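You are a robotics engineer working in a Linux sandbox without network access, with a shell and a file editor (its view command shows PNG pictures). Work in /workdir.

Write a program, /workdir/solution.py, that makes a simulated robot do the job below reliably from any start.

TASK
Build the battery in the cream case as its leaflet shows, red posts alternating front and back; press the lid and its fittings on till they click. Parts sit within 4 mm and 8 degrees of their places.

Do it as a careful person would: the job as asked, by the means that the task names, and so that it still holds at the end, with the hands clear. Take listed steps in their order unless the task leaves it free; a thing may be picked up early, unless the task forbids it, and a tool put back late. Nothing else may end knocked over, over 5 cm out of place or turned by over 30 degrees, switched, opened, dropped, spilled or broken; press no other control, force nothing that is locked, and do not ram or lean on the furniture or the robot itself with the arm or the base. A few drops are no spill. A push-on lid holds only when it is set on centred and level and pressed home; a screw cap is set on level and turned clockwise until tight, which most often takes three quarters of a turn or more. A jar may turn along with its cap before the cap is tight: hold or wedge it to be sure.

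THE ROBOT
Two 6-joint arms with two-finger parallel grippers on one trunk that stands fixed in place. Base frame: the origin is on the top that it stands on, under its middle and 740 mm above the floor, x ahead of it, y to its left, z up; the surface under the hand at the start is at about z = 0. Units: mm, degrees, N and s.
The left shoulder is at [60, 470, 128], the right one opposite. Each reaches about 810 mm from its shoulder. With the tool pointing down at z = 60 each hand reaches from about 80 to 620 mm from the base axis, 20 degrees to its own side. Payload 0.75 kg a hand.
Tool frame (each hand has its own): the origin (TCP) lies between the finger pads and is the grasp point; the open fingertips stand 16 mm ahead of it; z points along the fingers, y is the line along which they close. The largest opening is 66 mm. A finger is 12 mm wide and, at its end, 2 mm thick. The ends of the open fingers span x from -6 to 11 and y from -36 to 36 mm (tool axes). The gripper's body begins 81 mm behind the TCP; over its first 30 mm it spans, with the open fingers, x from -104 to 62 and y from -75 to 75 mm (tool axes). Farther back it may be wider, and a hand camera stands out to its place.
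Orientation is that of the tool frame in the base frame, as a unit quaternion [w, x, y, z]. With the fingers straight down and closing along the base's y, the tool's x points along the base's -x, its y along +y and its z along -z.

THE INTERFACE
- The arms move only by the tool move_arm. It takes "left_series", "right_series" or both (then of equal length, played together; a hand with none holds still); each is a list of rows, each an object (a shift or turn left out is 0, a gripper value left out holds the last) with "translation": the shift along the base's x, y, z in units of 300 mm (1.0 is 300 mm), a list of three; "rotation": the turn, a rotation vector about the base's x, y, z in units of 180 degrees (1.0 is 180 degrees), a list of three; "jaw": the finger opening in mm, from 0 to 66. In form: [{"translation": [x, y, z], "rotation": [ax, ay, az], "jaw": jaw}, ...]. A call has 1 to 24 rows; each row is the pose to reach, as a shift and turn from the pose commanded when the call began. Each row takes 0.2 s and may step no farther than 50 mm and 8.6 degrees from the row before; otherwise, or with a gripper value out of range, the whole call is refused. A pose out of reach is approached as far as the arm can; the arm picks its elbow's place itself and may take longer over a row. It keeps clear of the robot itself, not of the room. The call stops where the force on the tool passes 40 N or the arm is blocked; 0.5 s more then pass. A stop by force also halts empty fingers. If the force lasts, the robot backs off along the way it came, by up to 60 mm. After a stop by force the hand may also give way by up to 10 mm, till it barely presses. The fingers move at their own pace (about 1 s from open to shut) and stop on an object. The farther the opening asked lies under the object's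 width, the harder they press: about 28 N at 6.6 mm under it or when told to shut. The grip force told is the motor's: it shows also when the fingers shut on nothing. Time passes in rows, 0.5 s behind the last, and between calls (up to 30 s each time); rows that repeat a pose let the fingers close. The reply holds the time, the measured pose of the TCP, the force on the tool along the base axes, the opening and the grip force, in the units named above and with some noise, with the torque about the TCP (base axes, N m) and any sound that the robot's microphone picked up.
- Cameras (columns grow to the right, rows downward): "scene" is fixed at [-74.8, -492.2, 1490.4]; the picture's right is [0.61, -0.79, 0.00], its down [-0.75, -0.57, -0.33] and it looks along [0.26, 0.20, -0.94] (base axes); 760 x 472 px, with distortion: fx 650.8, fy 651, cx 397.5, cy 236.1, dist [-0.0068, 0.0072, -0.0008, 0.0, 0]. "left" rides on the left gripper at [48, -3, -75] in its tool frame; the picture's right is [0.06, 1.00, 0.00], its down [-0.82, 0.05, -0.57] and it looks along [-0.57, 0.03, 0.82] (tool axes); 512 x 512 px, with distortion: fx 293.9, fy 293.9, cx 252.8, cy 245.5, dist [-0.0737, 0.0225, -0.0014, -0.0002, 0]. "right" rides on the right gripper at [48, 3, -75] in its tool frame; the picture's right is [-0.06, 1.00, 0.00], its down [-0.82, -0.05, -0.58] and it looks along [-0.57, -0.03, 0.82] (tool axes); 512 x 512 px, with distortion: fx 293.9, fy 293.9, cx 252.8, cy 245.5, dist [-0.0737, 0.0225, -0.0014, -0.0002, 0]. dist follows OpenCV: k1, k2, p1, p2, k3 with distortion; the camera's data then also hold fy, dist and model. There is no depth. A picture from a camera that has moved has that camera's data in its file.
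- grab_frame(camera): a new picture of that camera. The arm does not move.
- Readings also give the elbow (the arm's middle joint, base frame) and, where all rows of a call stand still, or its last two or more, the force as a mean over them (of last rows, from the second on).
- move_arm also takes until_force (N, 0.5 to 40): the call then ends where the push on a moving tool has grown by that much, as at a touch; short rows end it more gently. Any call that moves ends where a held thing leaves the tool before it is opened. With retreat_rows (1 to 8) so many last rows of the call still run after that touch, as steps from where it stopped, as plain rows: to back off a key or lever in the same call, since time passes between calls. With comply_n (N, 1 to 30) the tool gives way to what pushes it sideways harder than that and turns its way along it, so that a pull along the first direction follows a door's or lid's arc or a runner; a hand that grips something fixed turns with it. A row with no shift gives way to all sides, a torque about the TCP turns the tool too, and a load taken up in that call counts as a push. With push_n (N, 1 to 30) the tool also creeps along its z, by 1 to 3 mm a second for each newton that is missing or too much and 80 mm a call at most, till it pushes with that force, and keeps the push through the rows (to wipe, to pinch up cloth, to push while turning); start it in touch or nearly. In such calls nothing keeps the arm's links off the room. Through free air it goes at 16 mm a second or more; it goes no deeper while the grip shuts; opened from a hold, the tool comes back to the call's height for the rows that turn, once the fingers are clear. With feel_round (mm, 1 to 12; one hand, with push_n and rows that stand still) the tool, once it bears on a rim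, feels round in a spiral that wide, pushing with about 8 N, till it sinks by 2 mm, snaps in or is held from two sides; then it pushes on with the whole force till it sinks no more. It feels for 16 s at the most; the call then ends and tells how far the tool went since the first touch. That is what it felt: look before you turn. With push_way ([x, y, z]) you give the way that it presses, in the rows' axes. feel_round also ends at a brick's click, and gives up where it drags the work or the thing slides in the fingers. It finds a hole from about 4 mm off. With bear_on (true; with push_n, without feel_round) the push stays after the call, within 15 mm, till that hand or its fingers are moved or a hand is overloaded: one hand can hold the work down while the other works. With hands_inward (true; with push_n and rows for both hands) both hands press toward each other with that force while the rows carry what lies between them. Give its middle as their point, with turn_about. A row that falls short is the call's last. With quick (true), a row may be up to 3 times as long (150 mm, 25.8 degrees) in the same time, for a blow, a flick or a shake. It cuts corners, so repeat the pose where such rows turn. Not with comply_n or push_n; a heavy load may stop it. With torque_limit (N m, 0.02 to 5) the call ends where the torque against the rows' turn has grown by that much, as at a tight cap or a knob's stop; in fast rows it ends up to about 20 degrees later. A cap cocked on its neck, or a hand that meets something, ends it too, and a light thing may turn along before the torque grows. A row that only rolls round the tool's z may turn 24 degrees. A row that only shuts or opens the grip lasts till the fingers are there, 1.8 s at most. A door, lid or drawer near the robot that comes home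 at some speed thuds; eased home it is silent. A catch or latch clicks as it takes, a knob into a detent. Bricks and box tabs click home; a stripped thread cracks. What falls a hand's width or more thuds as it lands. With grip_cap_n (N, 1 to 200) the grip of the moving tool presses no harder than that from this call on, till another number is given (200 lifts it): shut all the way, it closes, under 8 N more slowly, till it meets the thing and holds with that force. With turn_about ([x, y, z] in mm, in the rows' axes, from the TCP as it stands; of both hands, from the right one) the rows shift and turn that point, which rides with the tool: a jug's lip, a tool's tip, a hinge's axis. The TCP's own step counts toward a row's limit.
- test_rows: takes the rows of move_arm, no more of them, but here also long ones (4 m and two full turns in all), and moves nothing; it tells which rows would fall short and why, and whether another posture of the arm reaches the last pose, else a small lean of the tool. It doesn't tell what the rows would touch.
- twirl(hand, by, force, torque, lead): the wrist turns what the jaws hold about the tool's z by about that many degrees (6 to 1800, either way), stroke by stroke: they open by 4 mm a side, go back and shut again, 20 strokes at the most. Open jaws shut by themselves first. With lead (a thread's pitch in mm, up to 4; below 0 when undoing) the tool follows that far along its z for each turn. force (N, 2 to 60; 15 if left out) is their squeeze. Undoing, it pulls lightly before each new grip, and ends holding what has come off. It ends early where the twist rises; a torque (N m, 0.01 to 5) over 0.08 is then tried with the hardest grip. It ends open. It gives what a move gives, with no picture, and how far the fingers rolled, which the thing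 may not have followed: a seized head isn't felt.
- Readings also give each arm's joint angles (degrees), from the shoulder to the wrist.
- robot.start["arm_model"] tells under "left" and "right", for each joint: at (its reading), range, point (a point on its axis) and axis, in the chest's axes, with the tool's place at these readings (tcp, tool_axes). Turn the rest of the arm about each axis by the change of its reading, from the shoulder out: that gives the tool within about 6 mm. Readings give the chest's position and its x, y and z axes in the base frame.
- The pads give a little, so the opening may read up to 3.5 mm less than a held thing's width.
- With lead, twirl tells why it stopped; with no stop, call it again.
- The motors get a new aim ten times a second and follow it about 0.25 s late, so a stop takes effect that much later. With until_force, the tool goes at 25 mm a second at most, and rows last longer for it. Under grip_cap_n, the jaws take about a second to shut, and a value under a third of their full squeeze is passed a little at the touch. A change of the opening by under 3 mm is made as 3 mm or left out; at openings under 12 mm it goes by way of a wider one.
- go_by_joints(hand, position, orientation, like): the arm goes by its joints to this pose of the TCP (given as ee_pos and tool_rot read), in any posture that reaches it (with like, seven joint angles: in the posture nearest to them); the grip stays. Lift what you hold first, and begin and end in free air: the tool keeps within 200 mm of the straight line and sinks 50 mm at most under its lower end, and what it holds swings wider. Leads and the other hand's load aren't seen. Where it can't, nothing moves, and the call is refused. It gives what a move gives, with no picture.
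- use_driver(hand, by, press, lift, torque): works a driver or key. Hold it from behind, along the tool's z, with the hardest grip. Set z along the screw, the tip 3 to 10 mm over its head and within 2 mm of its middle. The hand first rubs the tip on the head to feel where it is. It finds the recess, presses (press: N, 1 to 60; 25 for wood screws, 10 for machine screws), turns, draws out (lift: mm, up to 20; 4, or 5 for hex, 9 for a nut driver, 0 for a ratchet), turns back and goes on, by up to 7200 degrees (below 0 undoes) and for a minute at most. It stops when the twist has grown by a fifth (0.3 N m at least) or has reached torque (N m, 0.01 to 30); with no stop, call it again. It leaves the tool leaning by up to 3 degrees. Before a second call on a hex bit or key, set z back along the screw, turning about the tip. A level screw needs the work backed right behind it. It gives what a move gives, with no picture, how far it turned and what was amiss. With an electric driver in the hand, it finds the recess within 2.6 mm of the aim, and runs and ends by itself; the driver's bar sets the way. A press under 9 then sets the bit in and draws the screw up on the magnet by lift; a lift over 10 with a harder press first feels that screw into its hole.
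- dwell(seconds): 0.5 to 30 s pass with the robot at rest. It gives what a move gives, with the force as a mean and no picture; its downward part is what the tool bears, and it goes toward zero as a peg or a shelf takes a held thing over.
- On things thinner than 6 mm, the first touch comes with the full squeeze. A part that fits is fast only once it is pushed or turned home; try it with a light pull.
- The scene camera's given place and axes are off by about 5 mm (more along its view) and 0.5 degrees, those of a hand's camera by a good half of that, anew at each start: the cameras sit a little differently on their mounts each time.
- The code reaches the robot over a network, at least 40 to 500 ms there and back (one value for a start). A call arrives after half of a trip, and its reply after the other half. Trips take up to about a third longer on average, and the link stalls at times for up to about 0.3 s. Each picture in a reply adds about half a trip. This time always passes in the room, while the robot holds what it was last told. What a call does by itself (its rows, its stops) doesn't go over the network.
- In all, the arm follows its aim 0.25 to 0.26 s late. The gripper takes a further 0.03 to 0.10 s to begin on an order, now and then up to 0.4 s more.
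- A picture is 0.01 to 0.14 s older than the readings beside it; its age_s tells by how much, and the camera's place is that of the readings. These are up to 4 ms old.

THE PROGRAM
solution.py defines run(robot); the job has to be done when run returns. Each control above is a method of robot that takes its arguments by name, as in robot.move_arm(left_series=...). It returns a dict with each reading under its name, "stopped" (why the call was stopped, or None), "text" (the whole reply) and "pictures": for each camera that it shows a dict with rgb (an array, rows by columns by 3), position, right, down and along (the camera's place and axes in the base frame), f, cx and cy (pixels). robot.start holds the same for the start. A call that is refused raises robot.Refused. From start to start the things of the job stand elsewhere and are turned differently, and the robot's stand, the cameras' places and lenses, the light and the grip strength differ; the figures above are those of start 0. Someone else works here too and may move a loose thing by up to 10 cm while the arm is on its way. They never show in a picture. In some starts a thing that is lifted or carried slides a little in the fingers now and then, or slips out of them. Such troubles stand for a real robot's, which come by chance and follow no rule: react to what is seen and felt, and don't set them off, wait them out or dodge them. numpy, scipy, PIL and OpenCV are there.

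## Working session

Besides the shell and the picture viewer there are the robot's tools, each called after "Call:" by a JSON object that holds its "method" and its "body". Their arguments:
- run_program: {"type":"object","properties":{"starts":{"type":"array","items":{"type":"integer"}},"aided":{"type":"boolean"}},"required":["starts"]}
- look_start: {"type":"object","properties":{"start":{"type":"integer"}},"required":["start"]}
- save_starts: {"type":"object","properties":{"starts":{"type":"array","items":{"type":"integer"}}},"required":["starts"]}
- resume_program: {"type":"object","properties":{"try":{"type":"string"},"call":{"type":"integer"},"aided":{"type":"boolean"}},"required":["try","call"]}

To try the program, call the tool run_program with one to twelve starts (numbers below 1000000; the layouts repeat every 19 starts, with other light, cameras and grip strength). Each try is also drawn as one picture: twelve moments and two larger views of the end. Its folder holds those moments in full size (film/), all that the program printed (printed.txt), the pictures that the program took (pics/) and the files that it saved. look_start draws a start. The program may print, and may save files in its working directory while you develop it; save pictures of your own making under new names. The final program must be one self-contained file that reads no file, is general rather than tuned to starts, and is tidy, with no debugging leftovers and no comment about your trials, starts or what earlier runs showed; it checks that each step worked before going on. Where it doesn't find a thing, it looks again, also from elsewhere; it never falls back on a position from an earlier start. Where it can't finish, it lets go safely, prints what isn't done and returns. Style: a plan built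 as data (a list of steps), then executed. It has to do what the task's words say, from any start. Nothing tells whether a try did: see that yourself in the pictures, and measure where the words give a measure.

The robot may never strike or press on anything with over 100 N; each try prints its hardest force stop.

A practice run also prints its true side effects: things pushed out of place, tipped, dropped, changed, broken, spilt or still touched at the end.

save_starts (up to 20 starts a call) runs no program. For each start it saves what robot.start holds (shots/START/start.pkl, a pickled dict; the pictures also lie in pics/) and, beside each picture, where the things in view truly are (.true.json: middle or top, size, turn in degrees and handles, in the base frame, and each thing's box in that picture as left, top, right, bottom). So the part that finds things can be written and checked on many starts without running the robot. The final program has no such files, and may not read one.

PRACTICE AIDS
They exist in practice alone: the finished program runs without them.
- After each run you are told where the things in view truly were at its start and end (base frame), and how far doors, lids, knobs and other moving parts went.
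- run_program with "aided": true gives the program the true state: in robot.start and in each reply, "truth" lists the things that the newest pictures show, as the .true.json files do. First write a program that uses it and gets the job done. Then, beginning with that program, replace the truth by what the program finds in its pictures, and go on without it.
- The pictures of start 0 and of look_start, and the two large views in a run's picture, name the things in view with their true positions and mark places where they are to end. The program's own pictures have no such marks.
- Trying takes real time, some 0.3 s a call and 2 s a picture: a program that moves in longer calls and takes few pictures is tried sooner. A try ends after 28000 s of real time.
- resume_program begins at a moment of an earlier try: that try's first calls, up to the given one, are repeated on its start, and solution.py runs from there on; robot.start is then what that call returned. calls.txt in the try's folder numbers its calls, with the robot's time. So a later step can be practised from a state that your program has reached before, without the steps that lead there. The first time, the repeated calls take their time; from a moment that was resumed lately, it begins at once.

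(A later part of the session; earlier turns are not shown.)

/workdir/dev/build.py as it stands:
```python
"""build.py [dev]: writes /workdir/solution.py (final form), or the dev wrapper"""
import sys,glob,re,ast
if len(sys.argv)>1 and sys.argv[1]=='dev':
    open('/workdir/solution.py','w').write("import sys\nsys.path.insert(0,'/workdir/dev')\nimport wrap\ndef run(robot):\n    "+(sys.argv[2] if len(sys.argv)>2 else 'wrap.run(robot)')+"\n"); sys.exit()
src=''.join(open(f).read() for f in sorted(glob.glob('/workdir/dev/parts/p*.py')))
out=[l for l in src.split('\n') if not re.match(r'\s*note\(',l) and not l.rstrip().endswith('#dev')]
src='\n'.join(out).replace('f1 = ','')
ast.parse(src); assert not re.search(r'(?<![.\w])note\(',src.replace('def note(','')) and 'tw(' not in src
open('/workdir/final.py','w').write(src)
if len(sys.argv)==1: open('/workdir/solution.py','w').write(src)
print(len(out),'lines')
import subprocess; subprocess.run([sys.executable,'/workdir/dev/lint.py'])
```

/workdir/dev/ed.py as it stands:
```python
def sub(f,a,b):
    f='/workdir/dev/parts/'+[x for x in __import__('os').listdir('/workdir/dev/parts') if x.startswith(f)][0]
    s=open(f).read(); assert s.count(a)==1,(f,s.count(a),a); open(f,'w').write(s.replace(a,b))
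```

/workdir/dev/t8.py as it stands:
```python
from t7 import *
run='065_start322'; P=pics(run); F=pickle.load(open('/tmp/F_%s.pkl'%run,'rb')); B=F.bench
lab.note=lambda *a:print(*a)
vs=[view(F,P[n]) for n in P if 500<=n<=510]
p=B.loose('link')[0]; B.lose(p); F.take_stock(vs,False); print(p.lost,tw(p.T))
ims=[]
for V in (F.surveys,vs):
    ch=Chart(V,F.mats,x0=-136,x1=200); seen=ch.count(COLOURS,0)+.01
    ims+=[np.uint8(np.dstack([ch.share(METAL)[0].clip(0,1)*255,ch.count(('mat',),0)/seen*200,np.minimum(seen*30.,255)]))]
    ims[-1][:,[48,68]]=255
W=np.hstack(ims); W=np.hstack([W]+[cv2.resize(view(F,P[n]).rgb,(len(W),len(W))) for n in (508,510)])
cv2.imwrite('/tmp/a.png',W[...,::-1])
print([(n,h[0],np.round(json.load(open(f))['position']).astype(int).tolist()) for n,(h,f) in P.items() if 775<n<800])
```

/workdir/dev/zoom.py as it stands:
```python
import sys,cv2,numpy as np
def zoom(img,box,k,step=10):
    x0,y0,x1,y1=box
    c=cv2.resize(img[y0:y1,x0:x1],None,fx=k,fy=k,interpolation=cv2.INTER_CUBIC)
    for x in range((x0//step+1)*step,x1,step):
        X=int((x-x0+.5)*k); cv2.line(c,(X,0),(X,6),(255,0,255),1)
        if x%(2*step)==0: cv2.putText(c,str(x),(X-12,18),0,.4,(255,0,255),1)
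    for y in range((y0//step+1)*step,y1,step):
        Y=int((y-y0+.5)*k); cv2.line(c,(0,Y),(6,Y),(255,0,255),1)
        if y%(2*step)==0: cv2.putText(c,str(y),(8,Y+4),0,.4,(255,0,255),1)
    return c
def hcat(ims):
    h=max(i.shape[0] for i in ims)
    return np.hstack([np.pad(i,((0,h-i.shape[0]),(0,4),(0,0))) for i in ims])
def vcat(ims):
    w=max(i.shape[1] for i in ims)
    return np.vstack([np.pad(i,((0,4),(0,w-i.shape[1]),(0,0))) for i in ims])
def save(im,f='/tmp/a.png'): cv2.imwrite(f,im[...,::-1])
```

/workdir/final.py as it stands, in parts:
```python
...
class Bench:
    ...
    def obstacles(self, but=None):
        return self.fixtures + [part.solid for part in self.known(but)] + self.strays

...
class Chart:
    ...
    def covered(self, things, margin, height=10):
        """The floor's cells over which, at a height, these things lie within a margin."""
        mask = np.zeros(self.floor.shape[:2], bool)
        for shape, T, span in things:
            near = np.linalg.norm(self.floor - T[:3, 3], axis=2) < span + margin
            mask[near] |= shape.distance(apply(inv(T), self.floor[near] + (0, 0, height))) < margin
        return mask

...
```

```bash
cd /workdir/dev; cat parts/p3*; cat t5.py; cat t6.py
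```

```text
# ---------------------------------------------------------------- moving an arm

LIGHT = np.array([1, 0, 0, 1, 1, 1], bool)  # the joints that bear little weight
SHAKE = np.radians([.6, -.6, .5, -.5, .4, -.4, .3, -.3, .2, -.2, 0])


class Trouble(Exception):
    """A step did not go as meant."""


class Arm:
    """One arm, moved between true poses. Its aim leads the joints by their sag and their friction."""

    def __init__(self, robot, hand):
        self.robot, self.hand = robot, hand
        self.model = Calibration(hand, robot.start)
        self.trim, self.shaken = np.zeros(6), np.zeros(6, bool)
        self.load, self.squeeze, self.haste = 0., 200, 1.
        self.wall = -575
        self.clicks = 0
        self.note(robot.start)
        self.aim, self.adrift = self.q, True

    def note(self, reply):
        self.reply = reply
        self.q = backward(self.hand, read_pose(reply, self.hand))
        self.width = reply[self.hand + '_width']
        self.listen(reply)

    def listen(self, reply):
        """Counts the catches that were heard to take, less those that let go again."""
        heard = str(reply.get('heard'))
        self.clicks += heard.count('snap') + heard.count('click') - heard.count('pop')

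    @property
    def tool(self):
        return self.model.tool(self.q)

    def elbow_room(self, q):
        """How far the upper arm's corner, which swings out behind the shoulder, keeps from the wall at the right."""
        return SHOULDER[self.hand][1] + (300 * np.sin(q[1]) - 44) * np.sin(q[0]) - 60 * abs(np.cos(q[0])) - self.wall

    def route(self, *stops):
        """Even steps from here through these joint angles, the upper arm leant forward where the wall asks for it."""
        *way, goal = [q for a, b in zip((self.q, *stops), stops) for q in self.split(a, b)]
        for q in way:
            while self.elbow_room(q) < 5.5 and q[1] < 0 < q[0]:
                q[1:3] += .005, -.005
        return way + [goal]

    def anchor(self, T):
        """Goes to a pose by the robot's own planner, after which the commanded pose is known."""
        turn = Rotation.from_matrix(T[:3, :3]).as_quat()[[3, 0, 1, 2]]
        self.note(self.robot.go_by_joints(hand=self.hand, position=T[:3, 3].tolist(), orientation=turn.tolist()))
        self.aim, self.adrift = backward(self.hand, T), False

    def levers(self, q, point):
        """How a point that rides with the tool shifts, and how the tool turns, with each joint."""
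        tool, frames = self.model.chain(q)
        axes = np.array([F[:3, k] for F, k in zip(frames, AXES)])
        return np.c_[np.cross(axes, apply(tool, point) - np.array(frames)[:6, :3, 3]), axes].T

    def play(self, q):
        """Middle and half width of the band in which each joint comes to rest beside its aim."""
        fore = abs(np.sin(q[1] + q[2]))
        shoulder = .1 + (.58 + .34 * self.load) * abs(np.sin(q[1] + .2) + fore)
        elbow = .1 + (.36 + .4 * self.load) * fore
        roll, pitch = -self.levers(q, (0, 0, 0))[2, 3:5] / HAND_LENGTH * np.add((.45, .2), .72 * self.load)
        return (np.radians([.05, shoulder, elbow, roll - .03, pitch - .08, 0]) + self.trim,
                np.radians([.14, .12 + .55 * shoulder, .15 + .42 * elbow, .17, .22, .25]))

    def rows(self, aims):
        origin = forward(self.hand, self.aim)
        return [{'translation': ((T[:3, 3] - origin[:3, 3]) / 300).tolist(),
                 'rotation': (Rotation.from_matrix(T[:3, :3] @ origin[:3, :3].T).as_rotvec() / np.pi).tolist()}
                for T in (forward(self.hand, aim) for aim in aims)]

    def send(self, aims, jaw=None, **options):
        """Plays these aims as rows. False where that was stopped or fell short; then the aim is only a guess."""
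        if len(aims) > 21:
            return self.send(aims[:21], jaw) and self.send(aims[21:], jaw)
        rows = self.rows(aims)
        if jaw is not None:
            rows = [dict(row, jaw=float(np.clip(jaw, 0, 66))) for row in rows]
        self.note(self.robot.move_arm(**{self.hand + '_series': rows}, **options))
        done = not self.reply['stopped'] and 'out of reach' not in self.reply['text']
        self.aim = aims[-1]
        if not done:
            self.aim, self.adrift = self.q - (0 if 'measured one' in self.reply['text'] else self.play(self.q)[0]), True
        return done

    def allows(self, path):
        """Whether the robot would follow these joint angles without meeting itself."""
        picks = np.unique(np.linspace(0, len(path) - 1, 24).round().astype(int))
        try:
            reply = self.robot.test_rows(**{self.hand + '_series': self.rows([path[i] for i in picks])})
        except self.robot.Refused:
            return True
        return 'would fall short' not in reply['text']

    def split(self, a, b, mm=36, degrees=7.):
        """Even steps from one set of joint angles to another, none too long for a row. An outstretched arm goes
        slowly, more so after a stop, or its friction would be taken for a push."""
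        count = 1
        while True:
            path = [a + (b - a) * i / count for i in range(count + 1)]
            poses = [forward(self.hand, q) for q in path]
            worst = np.max([np.divide(apart(A, B), (mm, degrees)) for A, B in zip(poses, poses[1:])])
            pace = self.haste * np.clip((np.degrees(min(a[2], b[2])) - 30 - 19 * self.load) / 4, 2.5 - 2 * self.load, 12)
            worst = max(worst, (np.degrees(abs(b - a)) / (12, pace * (2 - self.load), pace, 12, 12, 12)).max() / count)
            if worst <= 1:
                return path[1:]
            count = int(count * worst) + 1

    def straight(self, A, B, step=30):
        distance, angle = apart(A, B)
        count = int(max(distance / step, angle / 6)) + 1
        return [self.model.joints(between(A, B, (i + 1) / count)) for i in range(count)]

    def follow(self, path, jaw=None, free=True):
        """Runs through a list of joint angles. In free air it learns how far the joints now sag."""
        start = last = self.q
        way, aims, self.shaken = np.zeros(6), [self.aim], np.zeros(6, bool)
        for q in path:
            moves = abs(q - last) > np.radians(.15)
            way, last = np.where(moves, np.sign(q - last), way), np.where(moves, q, last)
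            sag, band = self.play(q)
            aims += self.split(aims[-1], q - sag + way * band, 48, 8.3)
        if not self.send(aims[1:], jaw):
            self.haste = max(self.haste * .6, .3)
            return False
        self.haste = min(self.haste + .2, 1)
        if free:
            self.learn(way * ((self.q - start) * way > np.radians(.8)))
        return True

    def learn(self, way):
        if self.adrift:
            return
        sag, band = self.play(self.q)
        lag = self.q - self.aim - sag
        self.trim = self.trim + ~LIGHT * np.where(way != 0, .5 * (lag + way * band), lag - lag.clip(-band, band))

    def line(self, T, step=30, free=True):
        return self.follow(self.straight(self.tool, T, step), free=free)

    def nudge(self, turn, free=True, shake=False):
        """Turns some joints a little, their play taken up first; the others are left without strain.
        Those to shake swing about their aim, ever less, and so come to rest right on it."""
        sag, band = self.play(self.q)
        way, pull = np.sign(turn), self.aim + sag - self.q
        pull = np.where(way == 0, pull.clip(-.5 * band, .5 * band), way * np.maximum(pull * way, .9 * band))
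        aim = self.q - sag + np.where(shake, 0, pull) + turn
        done = self.send(self.split(self.aim, aim, 10) + [aim + swing * shake for swing in SHAKE if np.any(shake)])
        if free and not done:
            raise Trouble('the %s hand has met something' % self.hand)
        if free:
            self.learn(way * (np.arange(6) == 2))

    def sink(self, point, mm):
        """Lowers a point that rides with the tool by the shoulder alone."""
        self.nudge(-np.eye(6)[1] * mm / self.levers(self.q, point)[2, 1], free=False)

    def correct(self, T, point, above=0., within=1., span=30., finely=False):
        """One correction toward a pose, judged at a point that rides with the tool and a span around it. With above,
        the point is to stay that much higher, where the shoulder alone can lower it. True where none was needed.
        Elbow and forearm make no small turns well, so the wrist makes up for them."""
        self.trim = self.trim + .7 * self.shaken * (self.q - self.aim - self.play(self.q)[0])
        low = self.q.copy()
        for _ in range(3):
            tool, J = self.model.tool(low), self.levers(low, point)
            miss = np.r_[apply(T, point) - apply(tool, point), untwist(T @ inv(tool))[3:]]
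            low[1] += miss[2] / J[2, 1]
        if np.linalg.norm(miss[:3]) > 30 or np.linalg.norm(miss[3:]) > .3:
            raise Trouble('the %s hand is far from where it should be' % self.hand)
        turn, shake = np.zeros(6), LIGHT & finely & (not self.shaken.any())
        if np.linalg.norm(miss * (1, 1, 0, 0, 0, span)) > within or np.degrees(np.linalg.norm(miss[3:5])) > 1.5 or shake.any():
            used = abs(np.linalg.solve(J, miss)) >= np.radians([0, 0, .8 * np.cos(low[3]) ** 2, .5, 0, 0])
            weights = np.array([1, 1, 1, 10, 10, 100])
            turn[used] = np.linalg.lstsq(weights[:, None] * J[:, used], weights * miss, rcond=None)[0]
            matters = abs(turn) * np.linalg.norm(J.T * (1, 1, 1, 40, 40, span), axis=1) > .4 * within
            shake |= LIGHT & finely & matters
            turn[LIGHT & ~matters & ~shake] = 0
        turn[1] += low[1] - self.q[1] + above / J[2, 1]
        if abs(turn[1] * J[2, 1]) < .8 + min(.25 * above, 2):
            turn[1] = 0
        if turn.any():
            self.shaken = shake if shake.any() else self.shaken & (turn == 0)
            self.nudge(turn, shake=shake)
        return not turn.any()

    def settle(self, T, point=(0, 0, 0), within=1.2, rounds=4):
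        return any(self.correct(T, point, 0, within) for _ in range(rounds))

    def press(self, point):
        """Pushes straight down ever harder, each joint by its share so that the tool does not tilt, till
        something clicks; then eases off."""
        aim, felt, clicks = self.q - self.play(self.q)[0], 0, self.clicks
        for force in (12, 19, 25, 29, 32, 35):
            aim = aim - SOFTNESS * self.levers(self.q, point)[2] / 1000 * np.clip(force - felt, 0, 12)
            tool = self.tool #dev
            done = self.send(self.split(self.aim, aim, 8) + [aim])
            felt = self.reply[self.hand + '_wrist_force'][2]
            note('   press', force, self.reply[self.hand + '_wrist_force'], tw(inv(tool) @ self.tool), self.clicks)
            if self.clicks > clicks or not done:
                break
        self.send(self.split(self.aim, .4 * self.aim + .6 * (self.q - self.play(self.q)[0])))

    def jaws(self, width, force=200):
        self.send([self.aim] * 2, width, **({} if force == self.squeeze else {'grip_cap_n': force}))
        self.squeeze = force
        return self.width

    def look(self, margin=4):
        """A new picture of this arm's camera, with the fingers masked."""
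        reply = self.robot.grab_frame(camera=self.hand)
        picture = reply['pictures'][self.hand]
        self.listen(reply)
        self.q = backward(self.hand, camera_pose(picture) @ inv(self.model.mount))
        view = View(picture, self.tool @ self.model.eye)
        view.mask_fingers(self.model.eye, self.width, margin)
        view.q, view.hand = self.q, self.hand
        return view
from lab import *
import lab,wrap
def state(run,i):
    n,F=pickle.load(open('../runs/%s/ck%02d.pkl'%(run,i),'rb')); B=F.bench; B.own=False; F.surveys=[]; Arm.allows=lambda s,p:True
    B.left.haste=B.right.haste=1.
    for p in B.parts: p.balks=0
    return F
if __name__=='__main__':
  for run in ('060_start193','060_start212'):
    F=state(run,14); B=F.bench; arm=B.right; F.rounds=1; print(run,arm.wall)
    p=B.loose('eye')[0]; near=p.T[:3,3]; print(near); p.T=place(202,-463)
    P=F.survey_poses(arm); T0=min(P,key=lambda T:np.linalg.norm((T@arm.model.eye)[:3,3]-(58,-271,310))); print((T0@arm.model.eye)[:3,3])
    arm.q=backward('right',camera_pose({"position": [58.3, -271.2, 310.2], "right": [-0.9981, 0.0575, 0.0201], "down": [0.0603, 0.977, 0.2044], "along": [-0.0079, 0.2052, -0.9787]})@inv(arm.model.mount)); arm.width=66
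    print('q',np.degrees(arm.q),arm.elbow_room(arm.q))
    plan=F.plan_for_seat(p,PLAN[14]); 
    if not plan: plan=F.plan_remedy([p],PLAN[14]).args[1]
    T=F.way_in(arm,p.T@plan.first,F.travel_height())[0]; self=F
    points, obstacles = self.moving_points(66), self.bench.obstacles()
    goal, home = arm.model.joints(T), arm.model.joints(HOME[arm.hand]); print('goal',np.degrees(goal),arm.elbow_room(goal),room(points,T,obstacles).min(),'home',np.degrees(home))
    high = [arm.model.joints(self.raised(arm, A, max(arm.tool[2, 3], T[2, 3]) + 50)) for A in (arm.tool, T)]
    middle = [np.r_[(arm.q[0] + goal[0]) / 2, home[1:5], q[5]] for q in (arm.q, goal)]
    by_home, best = [np.r_[home[:5], q[5]] for q in (arm.q, goal)], None
    rolled = [np.r_[high[0][:5], goal[5]]], [np.r_[high[1][:5], arm.q[5]]], [np.r_[3 * home[0], high[1][1:]]]
    for stops in ([], high, middle, by_home, *([high[0], *way, high[1]] for way in (middle, by_home, *rolled))):
        stops = [arm.q, *stops, goal]
        path = [q for a, b in zip(stops, stops[1:]) for q in arm.split(a, b)]
        r=[room(points, arm.model.tool(q), obstacles).min() for q in path]; e=[arm.elbow_room(q) for q in path]
        print(len(path),round(min(r),1),np.argmin(r),round(min(e),1),np.argmin(e))
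from t5 import *
F=state('060_start189',10); B=F.bench; arm=B.right; print(arm.wall)
p=B.loose('link')[0]; p.T=place(-19,-301,0,-74); p.tried=[]
for o in B.known():
    if np.linalg.norm(o.middle-p.middle)<200: print(o.kind,tw(o.T))
obs=B.obstacles(p); K=KINDS['link']
for g in K.grips+K.spare_grips[:3]:
    for hold,c in g.holds:
        T=p.T@hold; q=arm.model.joints(T)
        s=strain(arm,T)
        if from_trunk(T)>0 and np.isfinite(s): print(g.width,g.opening,round(tilt_of(T)),T[:3,2],np.degrees(q).round(),'elbow %.0f trunk %.0f room %.0f strain %.1f up %.1f'%(arm.elbow_room(q),from_trunk(T),room(hand_points(g.opening+2),T,obs).min(),s,strain(arm,shifted(T,z=35))),F.can_go(arm,T,g.opening,'link',inv(hold),obs))
t=time.time(); print(F.plan_for_seat(p,PLAN[10]),F.plan_remedy([p],PLAN[10]),time.time()-t)
```

```bash
cd /workdir/dev; cat > e114.py <<'E'
from ed import sub
sub('p6a',"x0=-40, x1=640","x0=-56, x1=640")
sub('p8',"""        free = ~chart.covered(bench.obstacles(), 2) & (chart.floor[..., 0] > -10) & (chart.floor[..., 1] < bench.tape + 150 * (name == 'pack'))
""","""        x, y, _ = np.moveaxis(chart.floor, -1, 0)
        free = ~chart.covered(bench.obstacles(), 2) & (y < bench.tape + 150 * (name == 'pack'))
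        free &= (x > np.where((y < -70) & (y > -400), -46, -10)) & (np.hypot(x, y) > 72)
""")
E
python3 e114.py; python3 build.py dev >/dev/null; (time python3 t8.py) 2>&1 | cut -c1-220 | tail -70
```

```text
   find link 0.62 0.59 [ -19.19 -304.79    0.14   -0.04   -0.05  104.74]
   find link 0.48 0.65 [  8.16  70.28   8.47   1.   126.78 126.76]
   find link 0.46 0.39 [  8.08 192.42  -0.01  -0.03  -0.02  12.03]
   find link 0.46 0.43 [-14.23 121.92   8.52  69.64  68.76  68.81]
   find link 0.45 0.45 [-6.19 97.43  0.17 -0.05 -0.04 89.88]
   find link 0.62 0.59 [ -19.19 -304.79    0.14   -0.04   -0.05  104.74]
   find link 0.62 0.59 [ -19.19 -304.79    0.14   -0.04   -0.05  104.73]
   find link 0.45 0.38 [  4.01 120.73   8.53  66.24  73.92  73.97]
   find link 0.38 0.26 [ 113.54 -574.82   -0.01    0.02   -0.01   43.81]
   find link 0.36 0.0 [331.96   9.98   0.     0.     0.    74.52]
   find link 0.37 0.0 [362.29 -10.53   0.     0.     0.    46.55]
   find link 0.31 0.16 [424.38  15.45   8.45  88.24  20.83  20.84]
   find link 0.39 0.04 [403.78  20.36  -0.07   0.02  -0.   127.91]
   find link 0.34 0.34 [  8.8  168.99  -0.18   0.01  -0.04  42.88]
   find link 0.39 0.36 [  1.28 178.     8.3   90.02  -0.09  -0.18]
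   find link 0.43 0.51 [ 8.01 79.83  8.43 90.01  1.19  1.21]
   find link 0.59 0.59 [ -19.19 -304.78    0.14   -0.04   -0.05  104.77]
   find link 0.4 0.44 [  3.97 108.94   8.5   68.6   70.51  70.4 ]
   find link 0.45 0.65 [  8.12  70.33   8.45   1.33 126.61 126.58]
   find link 0.45 0.47 [ 10.12 167.87   8.26   1.29 126.61 126.7 ]
   find link 0.43 0.48 [-24.59  92.16   8.46  69.62  68.61  68.7 ]
   find link 0.31 0.39 [-23.5  168.9    8.42  68.32  70.8   70.84]
   find link 0.3 0.0 [335.33  -5.83   0.     0.     0.   115.08]
   find link 0.37 0.65 [  8.07  70.44   8.4    1.78 126.39 126.33]
   find link 0.53 0.44 [ -14.28 -305.63    8.49   59.26   83.07   82.99]
   find link 0.56 0.31 [ -13.3  -304.04    8.5    75.79  -57.88  -57.92]
   find link 0.48 0.65 [  8.17  70.2    8.5    0.88 126.84 126.82]
   find link 0.48 0.24 [ 106.39 -569.37    8.5    85.58   32.99   32.99]
   find link 0.49 0.58 [ 140.57 -523.16    8.41   85.26   34.53   34.43]
   find link 0.53 0.46 [ -15.53 -305.67    8.51   61.98   79.65   79.63]
   find link 0.48 0.52 [11.47 80.21  8.48 89.98 -1.12 -1.08]
   find link 0.44 0.49 [-14.62  92.19   8.45  69.64  68.59  68.65]
   find link 0.49 0.24 [ 114.53 -576.13    8.52   40.84 -101.62 -101.65]
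   find link 0.45 0.18 [ -4.79 193.96   8.56   2.55 126.13 126.12]
   find link 0.44 0.43 [ 152.89 -539.16    8.41   41.24 -101.3  -101.28]
   find link 0.56 0.4 [  -2.88 -302.47    8.5    71.94  -64.94  -64.91]
   find link 0.4 0.35 [23.88 73.01  8.46 46.8  96.28 96.28]
   find link 0.44 0.28 [  9.77 202.2    8.53  89.99   1.61   1.61]
   find link 0.49 0.49 [ -22.57 -300.23    8.46   63.84   77.19   77.14]
   find link 0.41 0.45 [-14.34 111.25   8.45  69.72  68.57  68.59]
   find link 0.39 0.39 [27.52 76.82  8.49 59.57 82.6  82.61]
   find link 0.41 0.0 [ 369.   -119.14    8.5    73.71   61.89   61.89]
   find link 0.52 0.44 [ -14.26 -305.64    8.49   59.23   83.1    83.02]
   find link 0.45 0.3 [ 118.55 -572.19    8.42   40.7  -101.67 -101.78]
   find link 0.4 0.37 [-14.07 122.18   8.56  68.76 -70.12 -70.15]
   find link 0.38 0.0 [ 380.06 -116.24    8.5    65.12  -75.4   -75.4 ]
   find link 0.37 0.33 [ 31.71  81.47   8.57  84.53 -36.48 -36.46]
   find link 0.4 0.52 [ 8.29 80.3   8.5  89.98 -1.42 -1.29]
Traceback (most recent call last):
  File "/workdir/dev/t8.py", line 5, in <module>
    p=B.loose('link')[0]; B.lose(p); F.take_stock(vs,False); print(p.lost,tw(p.T))
                                     ~~~~~~~~~~~~^^^^^^^^^^
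  File "/workdir/dev/parts/p8_scout.py", line 203, in take_stock
    bench.note_strays(Chart(self.surveys, self.mats, y0=96, y1=520))
    ~~~~~~~~~~~~~~~~~^^^^^^^^^^^^^^^^^^^^^^^^^^^^^^^^^^^^^^^^^^^^^^^
  File "/workdir/dev/parts/p6_bench.py", line 94, in note_strays
    self.own |= chart.covered([part.solid for part in self.known()], 2, height)
ValueError: operands could not be broadcast together with shapes (212,340) (212,348) (212,340) 

real	0m20.044s
user	0m20.221s
sys	0m0.492s
```

```bash
cd /workdir/dev; cat parts/p7*; cat lab.py | head -20; cat build.py
```

```text
# ---------------------------------------------------------------- picking and seating

HOME = {'left': pose(pointing(-20), (300, 400, 300)), 'right': pose(pointing(15), (330, -400, 270))}


class Slipped(Trouble):
    """The held part has left the fingers."""


class Plan:
    """A grip for a part: by which arm, the tool's pose in the part's frame, and what speaks against it.
    A fallen pack is taken by another hold at first, and turns between the pads from that."""

    def __init__(self, arm, grip, hold, cost):
        self.arm, self.grip, self.hold, self.first, self.cost = arm, grip, hold, hold, cost

    @property
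    def rights(self):
        return self.first is not self.hold

    def arcs(self, T):
        """The joint angles by which the pack that lies at T is tipped up on its foot, and those that swing it upright."""
        first, last = self.first @ pose(p=PADS), self.hold @ pose(p=PADS)
        tools = [tipped(T, np.interp(share, (0, 1), (tilt_of(T), 20)), -2 * share) @ between(first, last, share) @ pose(p=-PADS)
                 for share in np.linspace(0, 1, 15)[1:]]
        return [self.arm.model.joints(tool) for tool in tools], self.arm.straight(tools[-1], tipped(T) @ self.hold, 9)


class Hands:
    """Moves parts about without touching anything else."""

    def __init__(self, bench):
        self.bench = bench
        self.held = self.plan = self.origin = self.in_hand = None
        self.held_width = self.held_score = self.patience = 0

    @property
    def faults(self):
        """What may cut a step short: a trouble, a refused call, or a fit that cannot be reckoned."""
        return Trouble, self.bench.right.robot.Refused, ValueError

    def load_of(self, arm):
        return (self.held.kind, self.in_hand) if self.held and self.plan.arm is arm else ()

    def moving_points(self, width, kind=None, in_hand=None):
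        points = hand_points(width)
        if kind is not None:
            load = apply(in_hand, KINDS[kind].points)
            points = np.vstack([points, np.c_[load, np.full(len(load), 4)]])
        return points

    def least_room(self, arm, path, points, obstacles):
        return min(min(room(points, arm.model.tool(q), obstacles).min(), arm.elbow_room(q)) for q in path)

    def is_free(self, arm, path, points, obstacles):
        return self.least_room(arm, path, points, obstacles) > 0

    def travel_height(self, kind=None, in_hand=None):
        return self.bench.ceiling(self.held) + (16 if kind is None else max(np.linalg.norm(in_hand[:3, 3]) - 25 * (kind == 'pack'), 16))

    def raised(self, arm, T, height):
        """The pose lifted to a height and, where that is out of reach or near a wall, shifted into the arm's easy range."""
        up = shifted(T, z=max(height - T[2, 3], 0))
        outward = (up[:3, 3] - SHOULDER[arm.hand]) * (1, 1, 0)
        radius = np.linalg.norm(outward)
        for far in range(0, 210, 15):
            for turn in (180, 0, 50, -50, 130, -130, 90, -90)[:1 + 7 * bool(far)]:
                goal = shifted(up, *rz(np.radians(turn)) @ outward * far / radius)
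                if np.hypot(*(goal[:3, 3] - SHOULDER[arm.hand])[:2]) > 205:
                    q = arm.model.joints(goal)
                    if q[2] > np.radians(57) and arm.elbow_room(q) > 8 and room(OPEN_HAND, goal, self.bench.fixtures).min() > 6:
                        return goal
        return up

    def travel(self, arm, T, jaw=None):
        """Goes through free air to T: directly, by a higher way, by way of the arm's home, or rolling the wrist first or last."""
        other = self.bench.other(arm)
        if apart(other.tool, HOME[other.hand])[0] > 40:
            self.park(other)
        load = self.load_of(arm)
        points, obstacles = self.moving_points(max(arm.width, jaw or 0), *load), self.bench.obstacles(self.held)
        goal, home = arm.model.joints(T), arm.model.joints(HOME[arm.hand])
        high = [arm.model.joints(self.raised(arm, A, max(arm.tool[2, 3], T[2, 3]) + 50)) for A in (arm.tool, T)]
        middle = [np.r_[(arm.q[0] + goal[0]) / 2, home[1:5], q[5]] for q in (arm.q, goal)]
        by_home, best = [np.r_[home[:5], q[5]] for q in (arm.q, goal)], None
        rolled = [np.r_[high[0][:5], goal[5]]], [np.r_[high[1][:5], arm.q[5]]], [np.r_[3 * home[0], high[1][1:]]]
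        for stops in ([], high, middle, by_home, *([high[0], *way, high[1]] for way in (middle, by_home, *rolled))):
            path = arm.route(*stops, goal)
            least = self.least_room(arm, path, points, obstacles)
            if best is None or least > best[0]:
                best = least, path
            if least > min(5, self.least_room(arm, [arm.q, goal], points, obstacles) - 1):
                break
        arrived = best[0] > -4 and arm.follow(best[1], jaw)
        if load:
            self.check_held()
        if not arrived:
            note('  travel', best[0], arm.reply['text'][-300:])
            raise Trouble('no free way for the %s arm' % arm.hand)

    def rise(self, arm, straight=35):
        """Lifts the hand, and what it holds, straight up and then out of the way. An outstretched arm first tries
        its shoulder before its elbow, since their friction together may be taken for a push."""
        load = self.load_of(arm)
        height = self.travel_height(*load)
        clear = min(arm.tool[2, 3] + straight, height)
        for attempt in range(6):
            if arm.tool[2, 3] < height - 15:
                gap = max(clear - arm.tool[2, 3], 0)
                plumb = shifted(arm.tool, z=gap)
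                up = plumb if load and abs(plumb[2, 1]) < .15 and from_trunk(plumb) > 24 else backed(arm.tool, gap)
                lift, away = arm.straight(arm.tool, up, 15), arm.straight(up, self.raised(arm, up, height))
                if lift[-1][2] < np.radians(36 + 17 * arm.load) and attempt % 2 == 0:
                    away = [np.r_[away[-1][0], away[-1][1] - .01, lift[-1][2], away[-1][3:]], away[-1]]
                arm.follow(lift + away)
            if load:
                self.check_held()
        if arm.tool[2, 3] < height - 30:
            raise Trouble('the %s hand is stuck' % arm.hand)
        if arm.adrift:
            before = arm.tool #dev
            arm.anchor(forward(arm.hand, arm.aim))
            note('  anchor jump', tw(inv(before) @ arm.tool), arm.reply['time'])

    def park(self, arm):
        self.rise(arm)
        points = self.moving_points(arm.width)
        goal = arm.model.joints(HOME[arm.hand])
        path = arm.route(goal)
        if not self.is_free(arm, path, points, self.bench.obstacles()):
            path = arm.route(np.r_[goal[:5], arm.q[5]], goal)
        arm.follow(path)

    def stance(self, arm, T, width, obstacles):
        """What speaks against having the tool at T: a strained posture or little room."""
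        cost = strain(arm, T)
        if np.isfinite(cost):
            points = hand_points(width)
            left = room(points, T, obstacles)
            cost += np.inf if min(left.min(), from_trunk(T)) < 0 else (1 - left[points[:, 2] < -5].min() / 12).clip(0) ** 2 * 2
            cost += max(17 - from_trunk(T), 0) / 5
        return cost + strain(arm, shifted(T, z=35)) / 3 if np.isfinite(cost) else cost

    def way_in(self, arm, T, height, gap=35):
        up = backed(T, gap)
        top = self.raised(arm, up, height)
        return top, arm.straight(top, up, 25), arm.straight(up, T, 12)

    def grips(self, arm, part, grips, rest=UPRIGHT):
        """All grips that this arm could take of a part where it lies so as to set it down resting thus, the best first."""
        obstacles, plans = self.bench.obstacles(part), []
        for grip in grips:
            for hold, cost in (item for item in grip.holds if min(tilt_of(rest @ item[0]), tilt_of(part.T @ item[0])) > 125):
                cost += self.stance(arm, part.T @ hold, grip.opening + 2, obstacles)
                cost += sum(np.allclose(hold, tried) for tried in part.tried) ** 2 / 2
                if np.isfinite(cost):
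                    plans.append(Plan(arm, grip, hold, cost + .1 * abs(arm.model.joints(part.T @ hold)[5] - arm.q[5])))
        return sorted(plans, key=lambda plan: plan.cost)

    def can_go(self, arm, T, width, kind, in_hand, obstacles, gap=35):
        """Whether the way down to T and back is free, with and without the part."""
        top, upper, lower = self.way_in(arm, T, self.travel_height(kind, in_hand), gap)
        return (np.isfinite(strain(arm, top))
                and self.is_free(arm, lower, hand_points(width), obstacles)
                and self.is_free(arm, [arm.model.joints(top)] + upper, self.moving_points(width, kind, in_hand), obstacles)
                and (from_trunk(T) > 28 or arm.allows(arm.split(arm.q, upper[0]) + upper + lower)))

    def seatings(self, arm, part, in_hand, width, step):
        """The turns in which a held part could go to its seat, the best first. With a pack, the fingertips dip into its cell."""
        base, dip, found = self.bench.base(step), 14 if part.kind == 'pack' else 1.2, []
        obstacles = [(shape, shifted(T, z=-dip * (shape is base.shape)), span) for shape, T, span in self.bench.obstacles(part)]
        for turn in KINDS[part.kind].turns:
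            seat = step.seat @ place(yaw=turn)
            T = base.T @ seat @ inv(in_hand)
            cost = self.stance(arm, T, min(width + 7, 62), obstacles) + strain(arm, shifted(T, z=step.depth + 10)) / 3
            if np.isfinite(cost):
                under_camera = apply(inv(base.T) @ T, (65, 0, 0))
                found.append((cost + max(abs(under_camera[0]) - 70, 0) / 25 + max(abs(under_camera[1]) - 40, 0) / 50, seat))
        return sorted(found, key=lambda item: item[0])

    def plan_for_seat(self, part, step):
        """The best grip by which the right arm can both lift the part and seat it."""
        arm, options = self.bench.right, []
        for plan in self.grips(arm, part, KINDS[part.kind].grips)[:12]:
            for cost, seat in self.seatings(arm, part, inv(plan.hold), plan.grip.width, step)[:1]:
                options.append((plan.cost + cost, plan, seat))
        for _, plan, seat in sorted(options, key=lambda item: item[0]):
            if self.can_go(arm, part.T @ plan.hold, plan.grip.opening, part.kind, inv(plan.hold), self.bench.obstacles(part)):
                return plan
        return None

    def see_held(self, arm, view, mm=.7, degrees=.8, margin=.06):
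        """Finds the held part between the fingers anew; it may have slid or turned there. A new pose has to
        fit the picture better than the known one by the margin. A small part's turn is judged only where no
        margin is needed, before a plain background; elsewhere a round part is taken to slide only up or down."""
        self.check_held()
        shape, guess, plumb = self.held.shape, arm.tool @ self.in_hand, KINDS[self.held.kind].round and margin
        pads = inv(self.in_hand) @ pose(ry(np.arctan2(-arm.tool[2, 0], -arm.tool[2, 2])), PADS)
        others, turns = self.bench.neighbours(guess, [view], self.held), arm.load or not margin
        known = refine([view], shape, guess, spread(.03, .03), others, widths=(1,))
        fit = refine([view], shape, guess, carried(spread((.15 if plumb else mm, mm, mm), degrees if turns else .2), pads), others)
        good = max(.5, self.held_score - .12)
        for pitch in (0, -14, 14, -28, 28) if self.held.kind == 'pack' else (0,):
            if fit.score < good:
                start = guess @ pads @ pose(ry(np.radians(pitch))) @ inv(pads)
                doubt = carried(spread((.15 if plumb else 4, 1, 5), (2, 7, 2) if turns else .2), pads)
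                wider = locate([view], shape, start, doubt, others, good + .05)
                fit = wider if wider.score > fit.score + .08 else fit
        if fit.score > max(.3, known.score + margin):
            note('  held %.2f -> %.2f' % (known.score, fit.score), tw(inv(arm.tool) @ fit.T @ inv(self.in_hand)))
            self.in_hand, self.held_score = inv(arm.tool) @ fit.T, fit.score
        self.held.T = arm.tool @ self.in_hand
        return fit

    def landings(self, arm, part, in_hand, width, rest):
        """Poses on bare mat, within the reach of this arm and the right one, in which the part could be set down."""
        kind, obstacles = KINDS[part.kind], self.bench.obstacles(part)
        radius = np.hypot(*apply(rest, kind.points)[:, :2].T).max()
        ring = np.array([(r * np.cos(a), r * np.sin(a), 8, 14) for r in np.linspace(0, radius, 5) for a in np.arange(0, 6.2, .3)])
        spots = self.bench.spots[(self.bench.spots[:, 2] > radius + 5) & (self.bench.spots[:, 1] < self.bench.tape), :2]
        awkward = np.max([abs(np.hypot(*(spots - SHOULDER[hand][:2]).T) - 350) for hand in (arm.hand, 'right')], 0)
        awkward += .15 * np.hypot(*(spots - part.T[:2, 3]).T)
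        chosen, found, parts = [], [], [other.solid for other in self.bench.known(part) + [self.bench.case]]
        for spot in spots[np.argsort(awkward)]:
            if len(chosen) < 24 and all(np.hypot(*(spot - other)) > 30 for other in chosen) and room(ring, place(*spot), parts).min() > 0:
                chosen.append(spot)
                poses = [place(*spot, 0, yaw) @ rest for yaw in range(0, 360, 30)]
                costs = [self.stance(arm, T @ inv(in_hand), width, obstacles) for T in poses]
                found += [(costs[i], poses[i]) for i in np.argsort(costs)[:1 if kind.round and rest is UPRIGHT else 12]]
        return sorted((item for item in found if np.isfinite(item[0])), key=lambda item: item[0])

    def rightings(self, arm, part):
        """The ways to take a fallen pack by its straps from above and tip it upright."""
        lies, obstacles, found = part.T, self.bench.obstacles(part), []
        part.T = upright = tipped(lies)
        plans, part.T = self.grips(arm, part, KINDS['pack'].grips), lies
        for plan in plans:
            turns = [(upright @ plan.hold)[:3, :3] @ ry(np.radians(lean)) for lean in range(-40, 41, 10)]
            tools = [pose(R, apply(lies, (0, 0, 85)) - R @ PADS) for R in turns]
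            costs = [self.stance(arm, T, 68, obstacles) + (180 - tilt_of(T)) ** 2 / 400 + max(112 - tilt_of(inv(lies) @ T), 0) ** 2 / 50
                     if tilt_of(inv(lies) @ T) > 88 else np.inf for T in tools]
            T = tools[np.argmin(costs)]
            plan.first, plan.cost = inv(lies) @ T, plan.cost + min(costs)
            if (np.isfinite(plan.cost) and self.can_go(arm, T, 66, None, None, obstacles)
                    and self.can_go(arm, upright @ plan.hold, 66, 'pack', inv(plan.hold), obstacles)
                    and all(self.is_free(arm, arc[1:], hand_points(60), obstacles) for arc in plan.arcs(lies))):
                found.append(plan)
        return found

    def takings(self, part, rest=UPRIGHT):
        """All ways in which either arm could take a part, the best first."""
        kind = KINDS[part.kind]
        plans = [plan for arm in (self.bench.right, self.bench.left)
< truncated lines 256-336 >
...nd, the lid at its ridge."""
        hand, others, found, by_hole = hand_points(0), self.bench.obstacles(part), [], part.kind == 'link' and tilt_of(part.T) < 20
        hole = apply(part.T, (np.copysign(14, part.T[:3, 0] @ (way + (.1, 0, 0))), 0, 8))
        x, y, z = part.middle
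        for yaw, lean, roll in itertools.product(range(0, 360, 15), (-35, -22, 0, 22, 35), range(-30, 31, 15)):
            R = pointing(yaw_of(part.T) + yaw, lean) @ rx(np.radians(roll))
            if by_hole:
                A = pose(R, hole - R @ (TIPS - (3 * np.sign(R[2, 0]), 0, 0)))
            else:
                A = pose(R, (x, y, max(3, (z - 9) * part.on_face, 30 * (part.kind == 'lid')) + abs(R[2, :2]) @ (5.75, 2)) - R @ TIPS)
                while (gap := room(hand, A, [part.solid]).min()) < 2:
                    A = shifted(A, *(gap - 4) * way)
            B, cost = shifted(A, *way * (far + 5)), self.stance(arm, A, 0, others) + 9 * (by_hole and not lean)
            if np.isfinite(cost):
                found.append((cost + self.stance(arm, B, 0, others) + (abs(lean) + abs(roll)) / 30, A, B))
        return [(A, B) for cost, A, B in sorted(found, key=lambda item: item[0]) if np.isfinite(cost)]

    def plan_push(self, part, step):
        """A stroke of the shut fingers that slides a part out of a corner without setting it rolling."""
        arms, origin, others, options = (self.bench.right, self.bench.left), part.T, self.bench.obstacles(part), []
        body = KINDS[step.kind].body(1.5)
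        least = room(body, shifted(origin, z=5), others).clip(None, 0) - .1
        axes = origin[:3, 2 * (KINDS[part.kind].round and tilt_of(origin) > 45):3].T
        for way in (side * np.r_[axis[:2], 0] / np.hypot(*axis[:2]) for axis in axes if abs(axis[2]) < .6 for side in (-1, 1)):
            for far in (30, 45, 60, 85, 110):
                if any((room(body, shifted(origin, *way * mm + (0, 0, 5)), others) < least).any() for mm in range(12, far + 8, 5)):
                    break
                part.T = shifted(origin, *way * far)
                after = [plan.cost for plan in self.takings(part, part.T if KINDS[part.kind].small else UPRIGHT)]
                after += [20 + plan.cost for arm in arms for plan in self.grips(arm, part, TOWING * bool(part.on_face), part.T)]
                options += [(cost + far / 30, way, far) for cost in after[:1] if part.middle[0] > 20 and part.middle[1] < self.bench.tape]
                part.T = origin
        for (_, way, far), arm in itertools.product(sorted(options, key=lambda item: item[0]), arms):
            for A, B in self.strokes(arm, part, way, far)[:10]:
                if (self.is_free(arm, arm.straight(A, B, 10), hand_points(0), others)
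                        and all(self.can_go(arm, T, 0, None, None, others) for T in (A, B))):
                    return functools.partial(self.push, arm, part, A, B)
        return None

    def plan_clearing(self, part, step):
        """A relay of the loose neighbour that keeps the fingers from this part."""
        for other in sorted(self.bench.loose(), key=lambda other: np.inf if other.lost else np.linalg.norm(other.middle - part.middle))[1:5]:
            if other is not self.bench.case and not other.lost:
                other.lost = True
                helps = any(planner(part, step) for planner in (self.plan_for_seat, self.plan_relay, self.plan_tow, self.plan_push))
                other.lost = False
                relay = helps and self.plan_relay(other, None, part)
                if relay:
                    return relay
        return None

    def plan_remedy(self, parts, step):
        """The simplest move after which one of these parts is easier to take. A fallen pack that the fingers
        did not get to four times running is towed elsewhere first."""
        planners = self.plan_relay, self.plan_brushing, self.plan_turning, self.plan_tow, self.plan_push, self.plan_clearing
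        for planner, part in [*((self.plan_tow, part) for part in parts if part.balks % 5 == 4), *itertools.product(planners, parts)]:
            self.patience = 30
            if remedy := planner(part, step):
                return remedy
        return None

    def reach(self, part, plan):
        """Brings the open fingers down round a part, looking on the way where it is."""
        arm, views, seen = plan.arm, [], False
        part.tried.append(plan.hold)
        part.balks += 1
        top, upper, lower = self.way_in(arm, part.T @ plan.first, self.travel_height())
        self.travel(arm, top, plan.grip.opening)
        if not arm.allows(upper + lower):
            part.tried += [plan.hold] * 3
            raise Trouble('the %s arm cannot get down to the %s' % (arm.hand, part.kind))
        for gap, pace in ((39.5, 30), (1.5, 12)):
            views.append(arm.look())
            seen = self.bench.confirm(part, views, 2 if seen else 5)
            T = part.T @ shifted(plan.first, z=5 * part.on_face)
            if gap < 20:
                arm.settle(backed(T, 20), PADS, 1.6, 3)
            if not arm.line(backed(T, gap), pace) or (arm.tool[2, 3] > T[2, 3] + gap + 6 and arm.reply[arm.hand + '_wrist_force'][2] > 12):
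                part.tried.append(plan.hold)
                raise Trouble('something is in the way of the fingers')
        arm.settle(part.T @ plan.first, PADS)
        self.bench.confirm(part, views[1:] * bool(part.on_face) + [arm.look()], 1.5)
        part.balks = 0

    def pick(self, part, plan):
        arm, grip = plan.arm, plan.grip
        self.reach(part, plan)
        self.in_hand = inv(arm.tool) @ part.T
        width = arm.jaws(0, 11 if plan.rights else 200)
        if not .82 * grip.width - 1.5 < width < grip.width + 2.5 + 3 * plan.rights:
            arm.jaws(grip.opening)
            self.bench.lose(part)
            raise Trouble('the fingers shut to %.0f mm on the %s' % (width, part.kind))
        self.held, self.held_width, self.plan, self.origin = part, grip.width, plan, part.T
        for arc in plan.arcs(part.T) if plan.rights else ():
            arm.follow(arc, free=False)
            self.in_hand = inv(plan.hold)
            self.check_held()
            arm.look(2) #dev
            arm.jaws(0)
        self.in_hand[1, 3], self.held_score, arm.load = inv(plan.hold)[1, 3], 0., KINDS[part.kind].load
        if KINDS[part.kind].small and arm.tool[0, 3] < 130:
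            self.leave_edge(arm)
        self.rise(arm)
        self.see_held(arm, arm.look(2), 1.2, (2, 2 if arm.load else .8, 2), 0)

    def leave_edge(self, arm):
        """Takes the held part in from the bench's rear edge before it is lifted high, if a way is free."""
        up, load = backed(arm.tool, 35), self.load_of(arm)
        points, obstacles = self.moving_points(arm.width, *load), self.bench.obstacles(self.held)
        for x, aside in itertools.product((175, 135), (0, -50, 50)):
            goal = shifted(up, x - up[0, 3], aside, 15)
            path = arm.straight(up, goal, 20)
            if (self.stance(arm, goal, arm.width, obstacles) < 3 and self.least_room(arm, path, points, obstacles) > 5
                    and self.can_go(arm, goal, arm.width, *load, obstacles) and arm.allows(path)):
                note('  inward', tw(up), goal[:3, 3])
                arm.follow(arm.straight(arm.tool, up, 15) + path)
                return self.check_held()
        note('  not inward', tw(up))

    def check_held(self):
        """Checks by the fingers' opening that the part is still held. One that they have caught again by a
        thinner spot is taken to hang from its top."""
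        part, arm = self.held, self.plan.arm
        if 'left the tool' in arm.reply['text'] or 3 < arm.width < .6 * self.held_width:
            arm.send([arm.aim] * 6, 0)
        if arm.width < .6 * self.held_width:
            part.T = arm.tool @ self.in_hand
            if arm.width > 3:
                fall = apply(part.T, KINDS[part.kind].points)[:, 2].max() - apply(arm.tool, PADS)[2] - 5
                self.in_hand, self.held_width = inv(arm.tool) @ shifted(part.T, z=-max(fall, 0)), arm.width
                raise Trouble('the %s has slid in the fingers' % part.kind)
            part.lost, self.held, arm.load = True, None, 0.
            raise Slipped('the %s slipped out of the fingers' % part.kind)

    def release(self, arm, width):
        self.held.T = arm.tool @ self.in_hand
        self.held, arm.load = None, 0.
        arm.jaws(width)
        self.rise(arm)

    def free_landing(self, wanted):
        """The wanted landing or, where the hand has no room there as the part is now held, one a little askew or
        elsewhere; at the worst, one where the part is let go as it hangs."""
        arm, part, kind, width = self.plan.arm, self.held, KINDS[self.held.kind], self.plan.grip.opening
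        hanging, slip = pose(pointing() @ self.in_hand[:3, :3]), self.plan.hold @ self.in_hand
        askew = [shifted(T @ slip, z=kind.lowest(T) - kind.lowest(T @ slip)) for T in wanted if apart(slip, UPRIGHT)[1] < 7]
        rests = kind.falls[0] if wanted and tilt_of(wanted[0]) > 45 else UPRIGHT, shifted(hanging, z=-kind.lowest(hanging))
        others = (T for rest in rests for _, T in self.landings(arm, part, shifted(self.in_hand, z=3), width + 2, rest)[:20])
        for landing in itertools.chain(wanted, askew, others):
            T = shifted(landing @ inv(self.in_hand), z=5)
            if np.isfinite(strain(arm, T)) and self.can_go(arm, T, width, part.kind, self.in_hand, self.bench.obstacles(part)):
                note('  landing', not wanted or landing is not wanted[0], tw(landing))
                return landing
        raise Trouble('there is no room to set the %s down' % part.kind)

    def set_down(self, *wanted):
        arm, part, landing = self.plan.arm, self.held, self.free_landing(wanted)
        for _ in range(3):
            self.travel(arm, self.way_in(arm, landing @ inv(self.in_hand), self.travel_height(part.kind, self.in_hand))[0])
            self.see_held(arm, arm.look(2))
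            before, landing = landing, self.free_landing([landing])
            if landing is before:
                break
        if not all(arm.line(backed(landing @ inv(self.in_hand), gap), 25) for gap in (35, 15)):
            raise Trouble('something is in the way of the %s' % part.kind)
        self.see_held(arm, arm.look(2))
        arm.line(shifted(landing @ inv(self.in_hand), z=-1.5), 6, free=False)
        self.release(arm, self.plan.grip.opening)
        self.bench.ground()
        self.bench.confirm(part, [arm.look()], 3)

    def relay(self, part, plan, landing):
        note('  relay', part.kind, tw(part.T), plan.arm.hand, plan.grip.width, round(tilt_of(plan.hold)), tw(landing))
        self.pick(part, plan)
        self.set_down(landing)

    def tow(self, part, plan, poses):
        arm = plan.arm
        note('  tow', tw(part.T), arm.hand, plan.grip.width, round(tilt_of(plan.hold)), round(tilt_of(part.T @ plan.hold)), tw(poses[-1]))
        self.reach(part, plan)
        arm.jaws(0)
        arm.follow([arm.model.joints(T @ plan.hold) for T in poses], free=False)
        arm.look() #dev
        part.T = arm.tool @ inv(plan.hold)
        arm.jaws(plan.grip.opening)
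        self.rise(arm)
        self.bench.confirm(part, [arm.look()], 9)

    def push(self, arm, part, A, B):
        note('  push', part.kind, tw(part.T), A[:3, 3], B[:3, 3], tilt_of(A))
        self.travel(arm, self.way_in(arm, A, self.travel_height())[0], 40)
        before = part.T
        self.bench.confirm(part, [arm.look()], 3)
        A, B = (shifted(T, *(part.T - before)[:2, 3]) for T in (A, B))
        arm.jaws(0)
        for T in (backed(A, 35), shifted(A, z=6)):
            if not arm.line(T, 15):
                raise Trouble('something is in the way of the fingers')
            arm.settle(T, TIPS)
        arm.sink(TIPS, 6)
        arm.look() #dev
        arm.line(B, 6, free=False)
        arm.look() #dev
        self.rise(arm)
        arm.jaws(40)
        part.T = shifted(part.T, *.85 * (B - A)[:2, 3])
        self.bench.confirm(part, [arm.look()], 9)

    def put_back(self):
        """Sets the held part down where it stood or, if that was no firm stand, on a bare spot."""
        self.rise(self.plan.arm)
        self.set_down(*[self.origin] * bool(tilt_of(self.origin) < 3 and self.origin[2, 3] < 20))

    def let_down(self):
        """Lowers the held part straight onto whatever lies below it, and lets go."""
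        arm = self.plan.arm
        points, obstacles = self.moving_points(arm.width, *self.load_of(arm)), self.bench.obstacles(self.held)
        way = (shifted(arm.tool, z=-mm) for mm in range(0, 500, 2))
        arm.line(next((T for T in way if room(points, T, obstacles).min() < -4), arm.tool), 8, free=False)
        self.release(arm, self.plan.grip.opening)
import os,sys; os.environ['OPENBLAS_NUM_THREADS']='1'
sys.path.insert(0,'/workdir/dev')
import glob as _g, pickle, time
for _f in sorted(_g.glob('/workdir/dev/parts/p*.py')): exec(compile(open(_f).read(),_f,'exec'))
np.set_printoptions(precision=2,suppress=True,linewidth=170)
from rec import Rec,load
from zoom import *
def known(arm,s):
    c,W=pickle.load(open('/workdir/dev/g5.pkl','rb'))[s,arm.hand]; arm.model.adopt(c.x.copy()); return W
def draw(view,items,k=2,pad=15,crop=True,others=()):
    O=[outline(view,sh,T,[o for o in list(items)+list(others) if o[1] is not T]) for sh,T in items]; uv=np.vstack([o[1] for o in O])
    rgb=view.rgb.clip(0,255).astype(np.uint8)
    if len(uv)==0: return rgb
    lo=np.maximum(uv.min(0)-pad,0).astype(int) if crop else np.zeros(2,int); hi=np.minimum(uv.max(0)+pad,view.size).astype(int) if crop else view.size
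    im=cv2.resize(rgb[lo[1]:hi[1],lo[0]:hi[0]],None,fx=k,fy=k,interpolation=cv2.INTER_CUBIC)
    for P,uv,n,hue in O:
        if len(P)==0: continue
        off,w=nearest_steps(view,uv,n,hue,1)
        for u,o,ww in zip(uv,off,w):
            p=((u-lo+.5)*k-.5)*16; cv2.circle(im,(int(p[0]),int(p[1])),16,(0,255,0) if ww>0 and abs(o)<1 else (255,0,255),-1,cv2.LINE_AA,4)
"""build.py [dev]: writes /workdir/solution.py (final form), or the dev wrapper"""
import sys,glob,re,ast
if len(sys.argv)>1 and sys.argv[1]=='dev':
    open('/workdir/solution.py','w').write("import sys\nsys.path.insert(0,'/workdir/dev')\nimport wrap\ndef run(robot):\n    "+(sys.argv[2] if len(sys.argv)>2 else 'wrap.run(robot)')+"\n"); sys.exit()
src=''.join(open(f).read() for f in sorted(glob.glob('/workdir/dev/parts/p*.py')))
out=[l for l in src.split('\n') if not re.match(r'\s*note\(',l) and not l.rstrip().endswith('#dev')]
src='\n'.join(out).replace('f1 = ','')
ast.parse(src); assert not re.search(r'(?<![.\w])note\(',src.replace('def note(','')) and 'tw(' not in src
open('/workdir/final.py','w').write(src)
if len(sys.argv)==1: open('/workdir/solution.py','w').write(src)
print(len(out),'lines')
import subprocess; subprocess.run([sys.executable,'/workdir/dev/lint.py'])
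```

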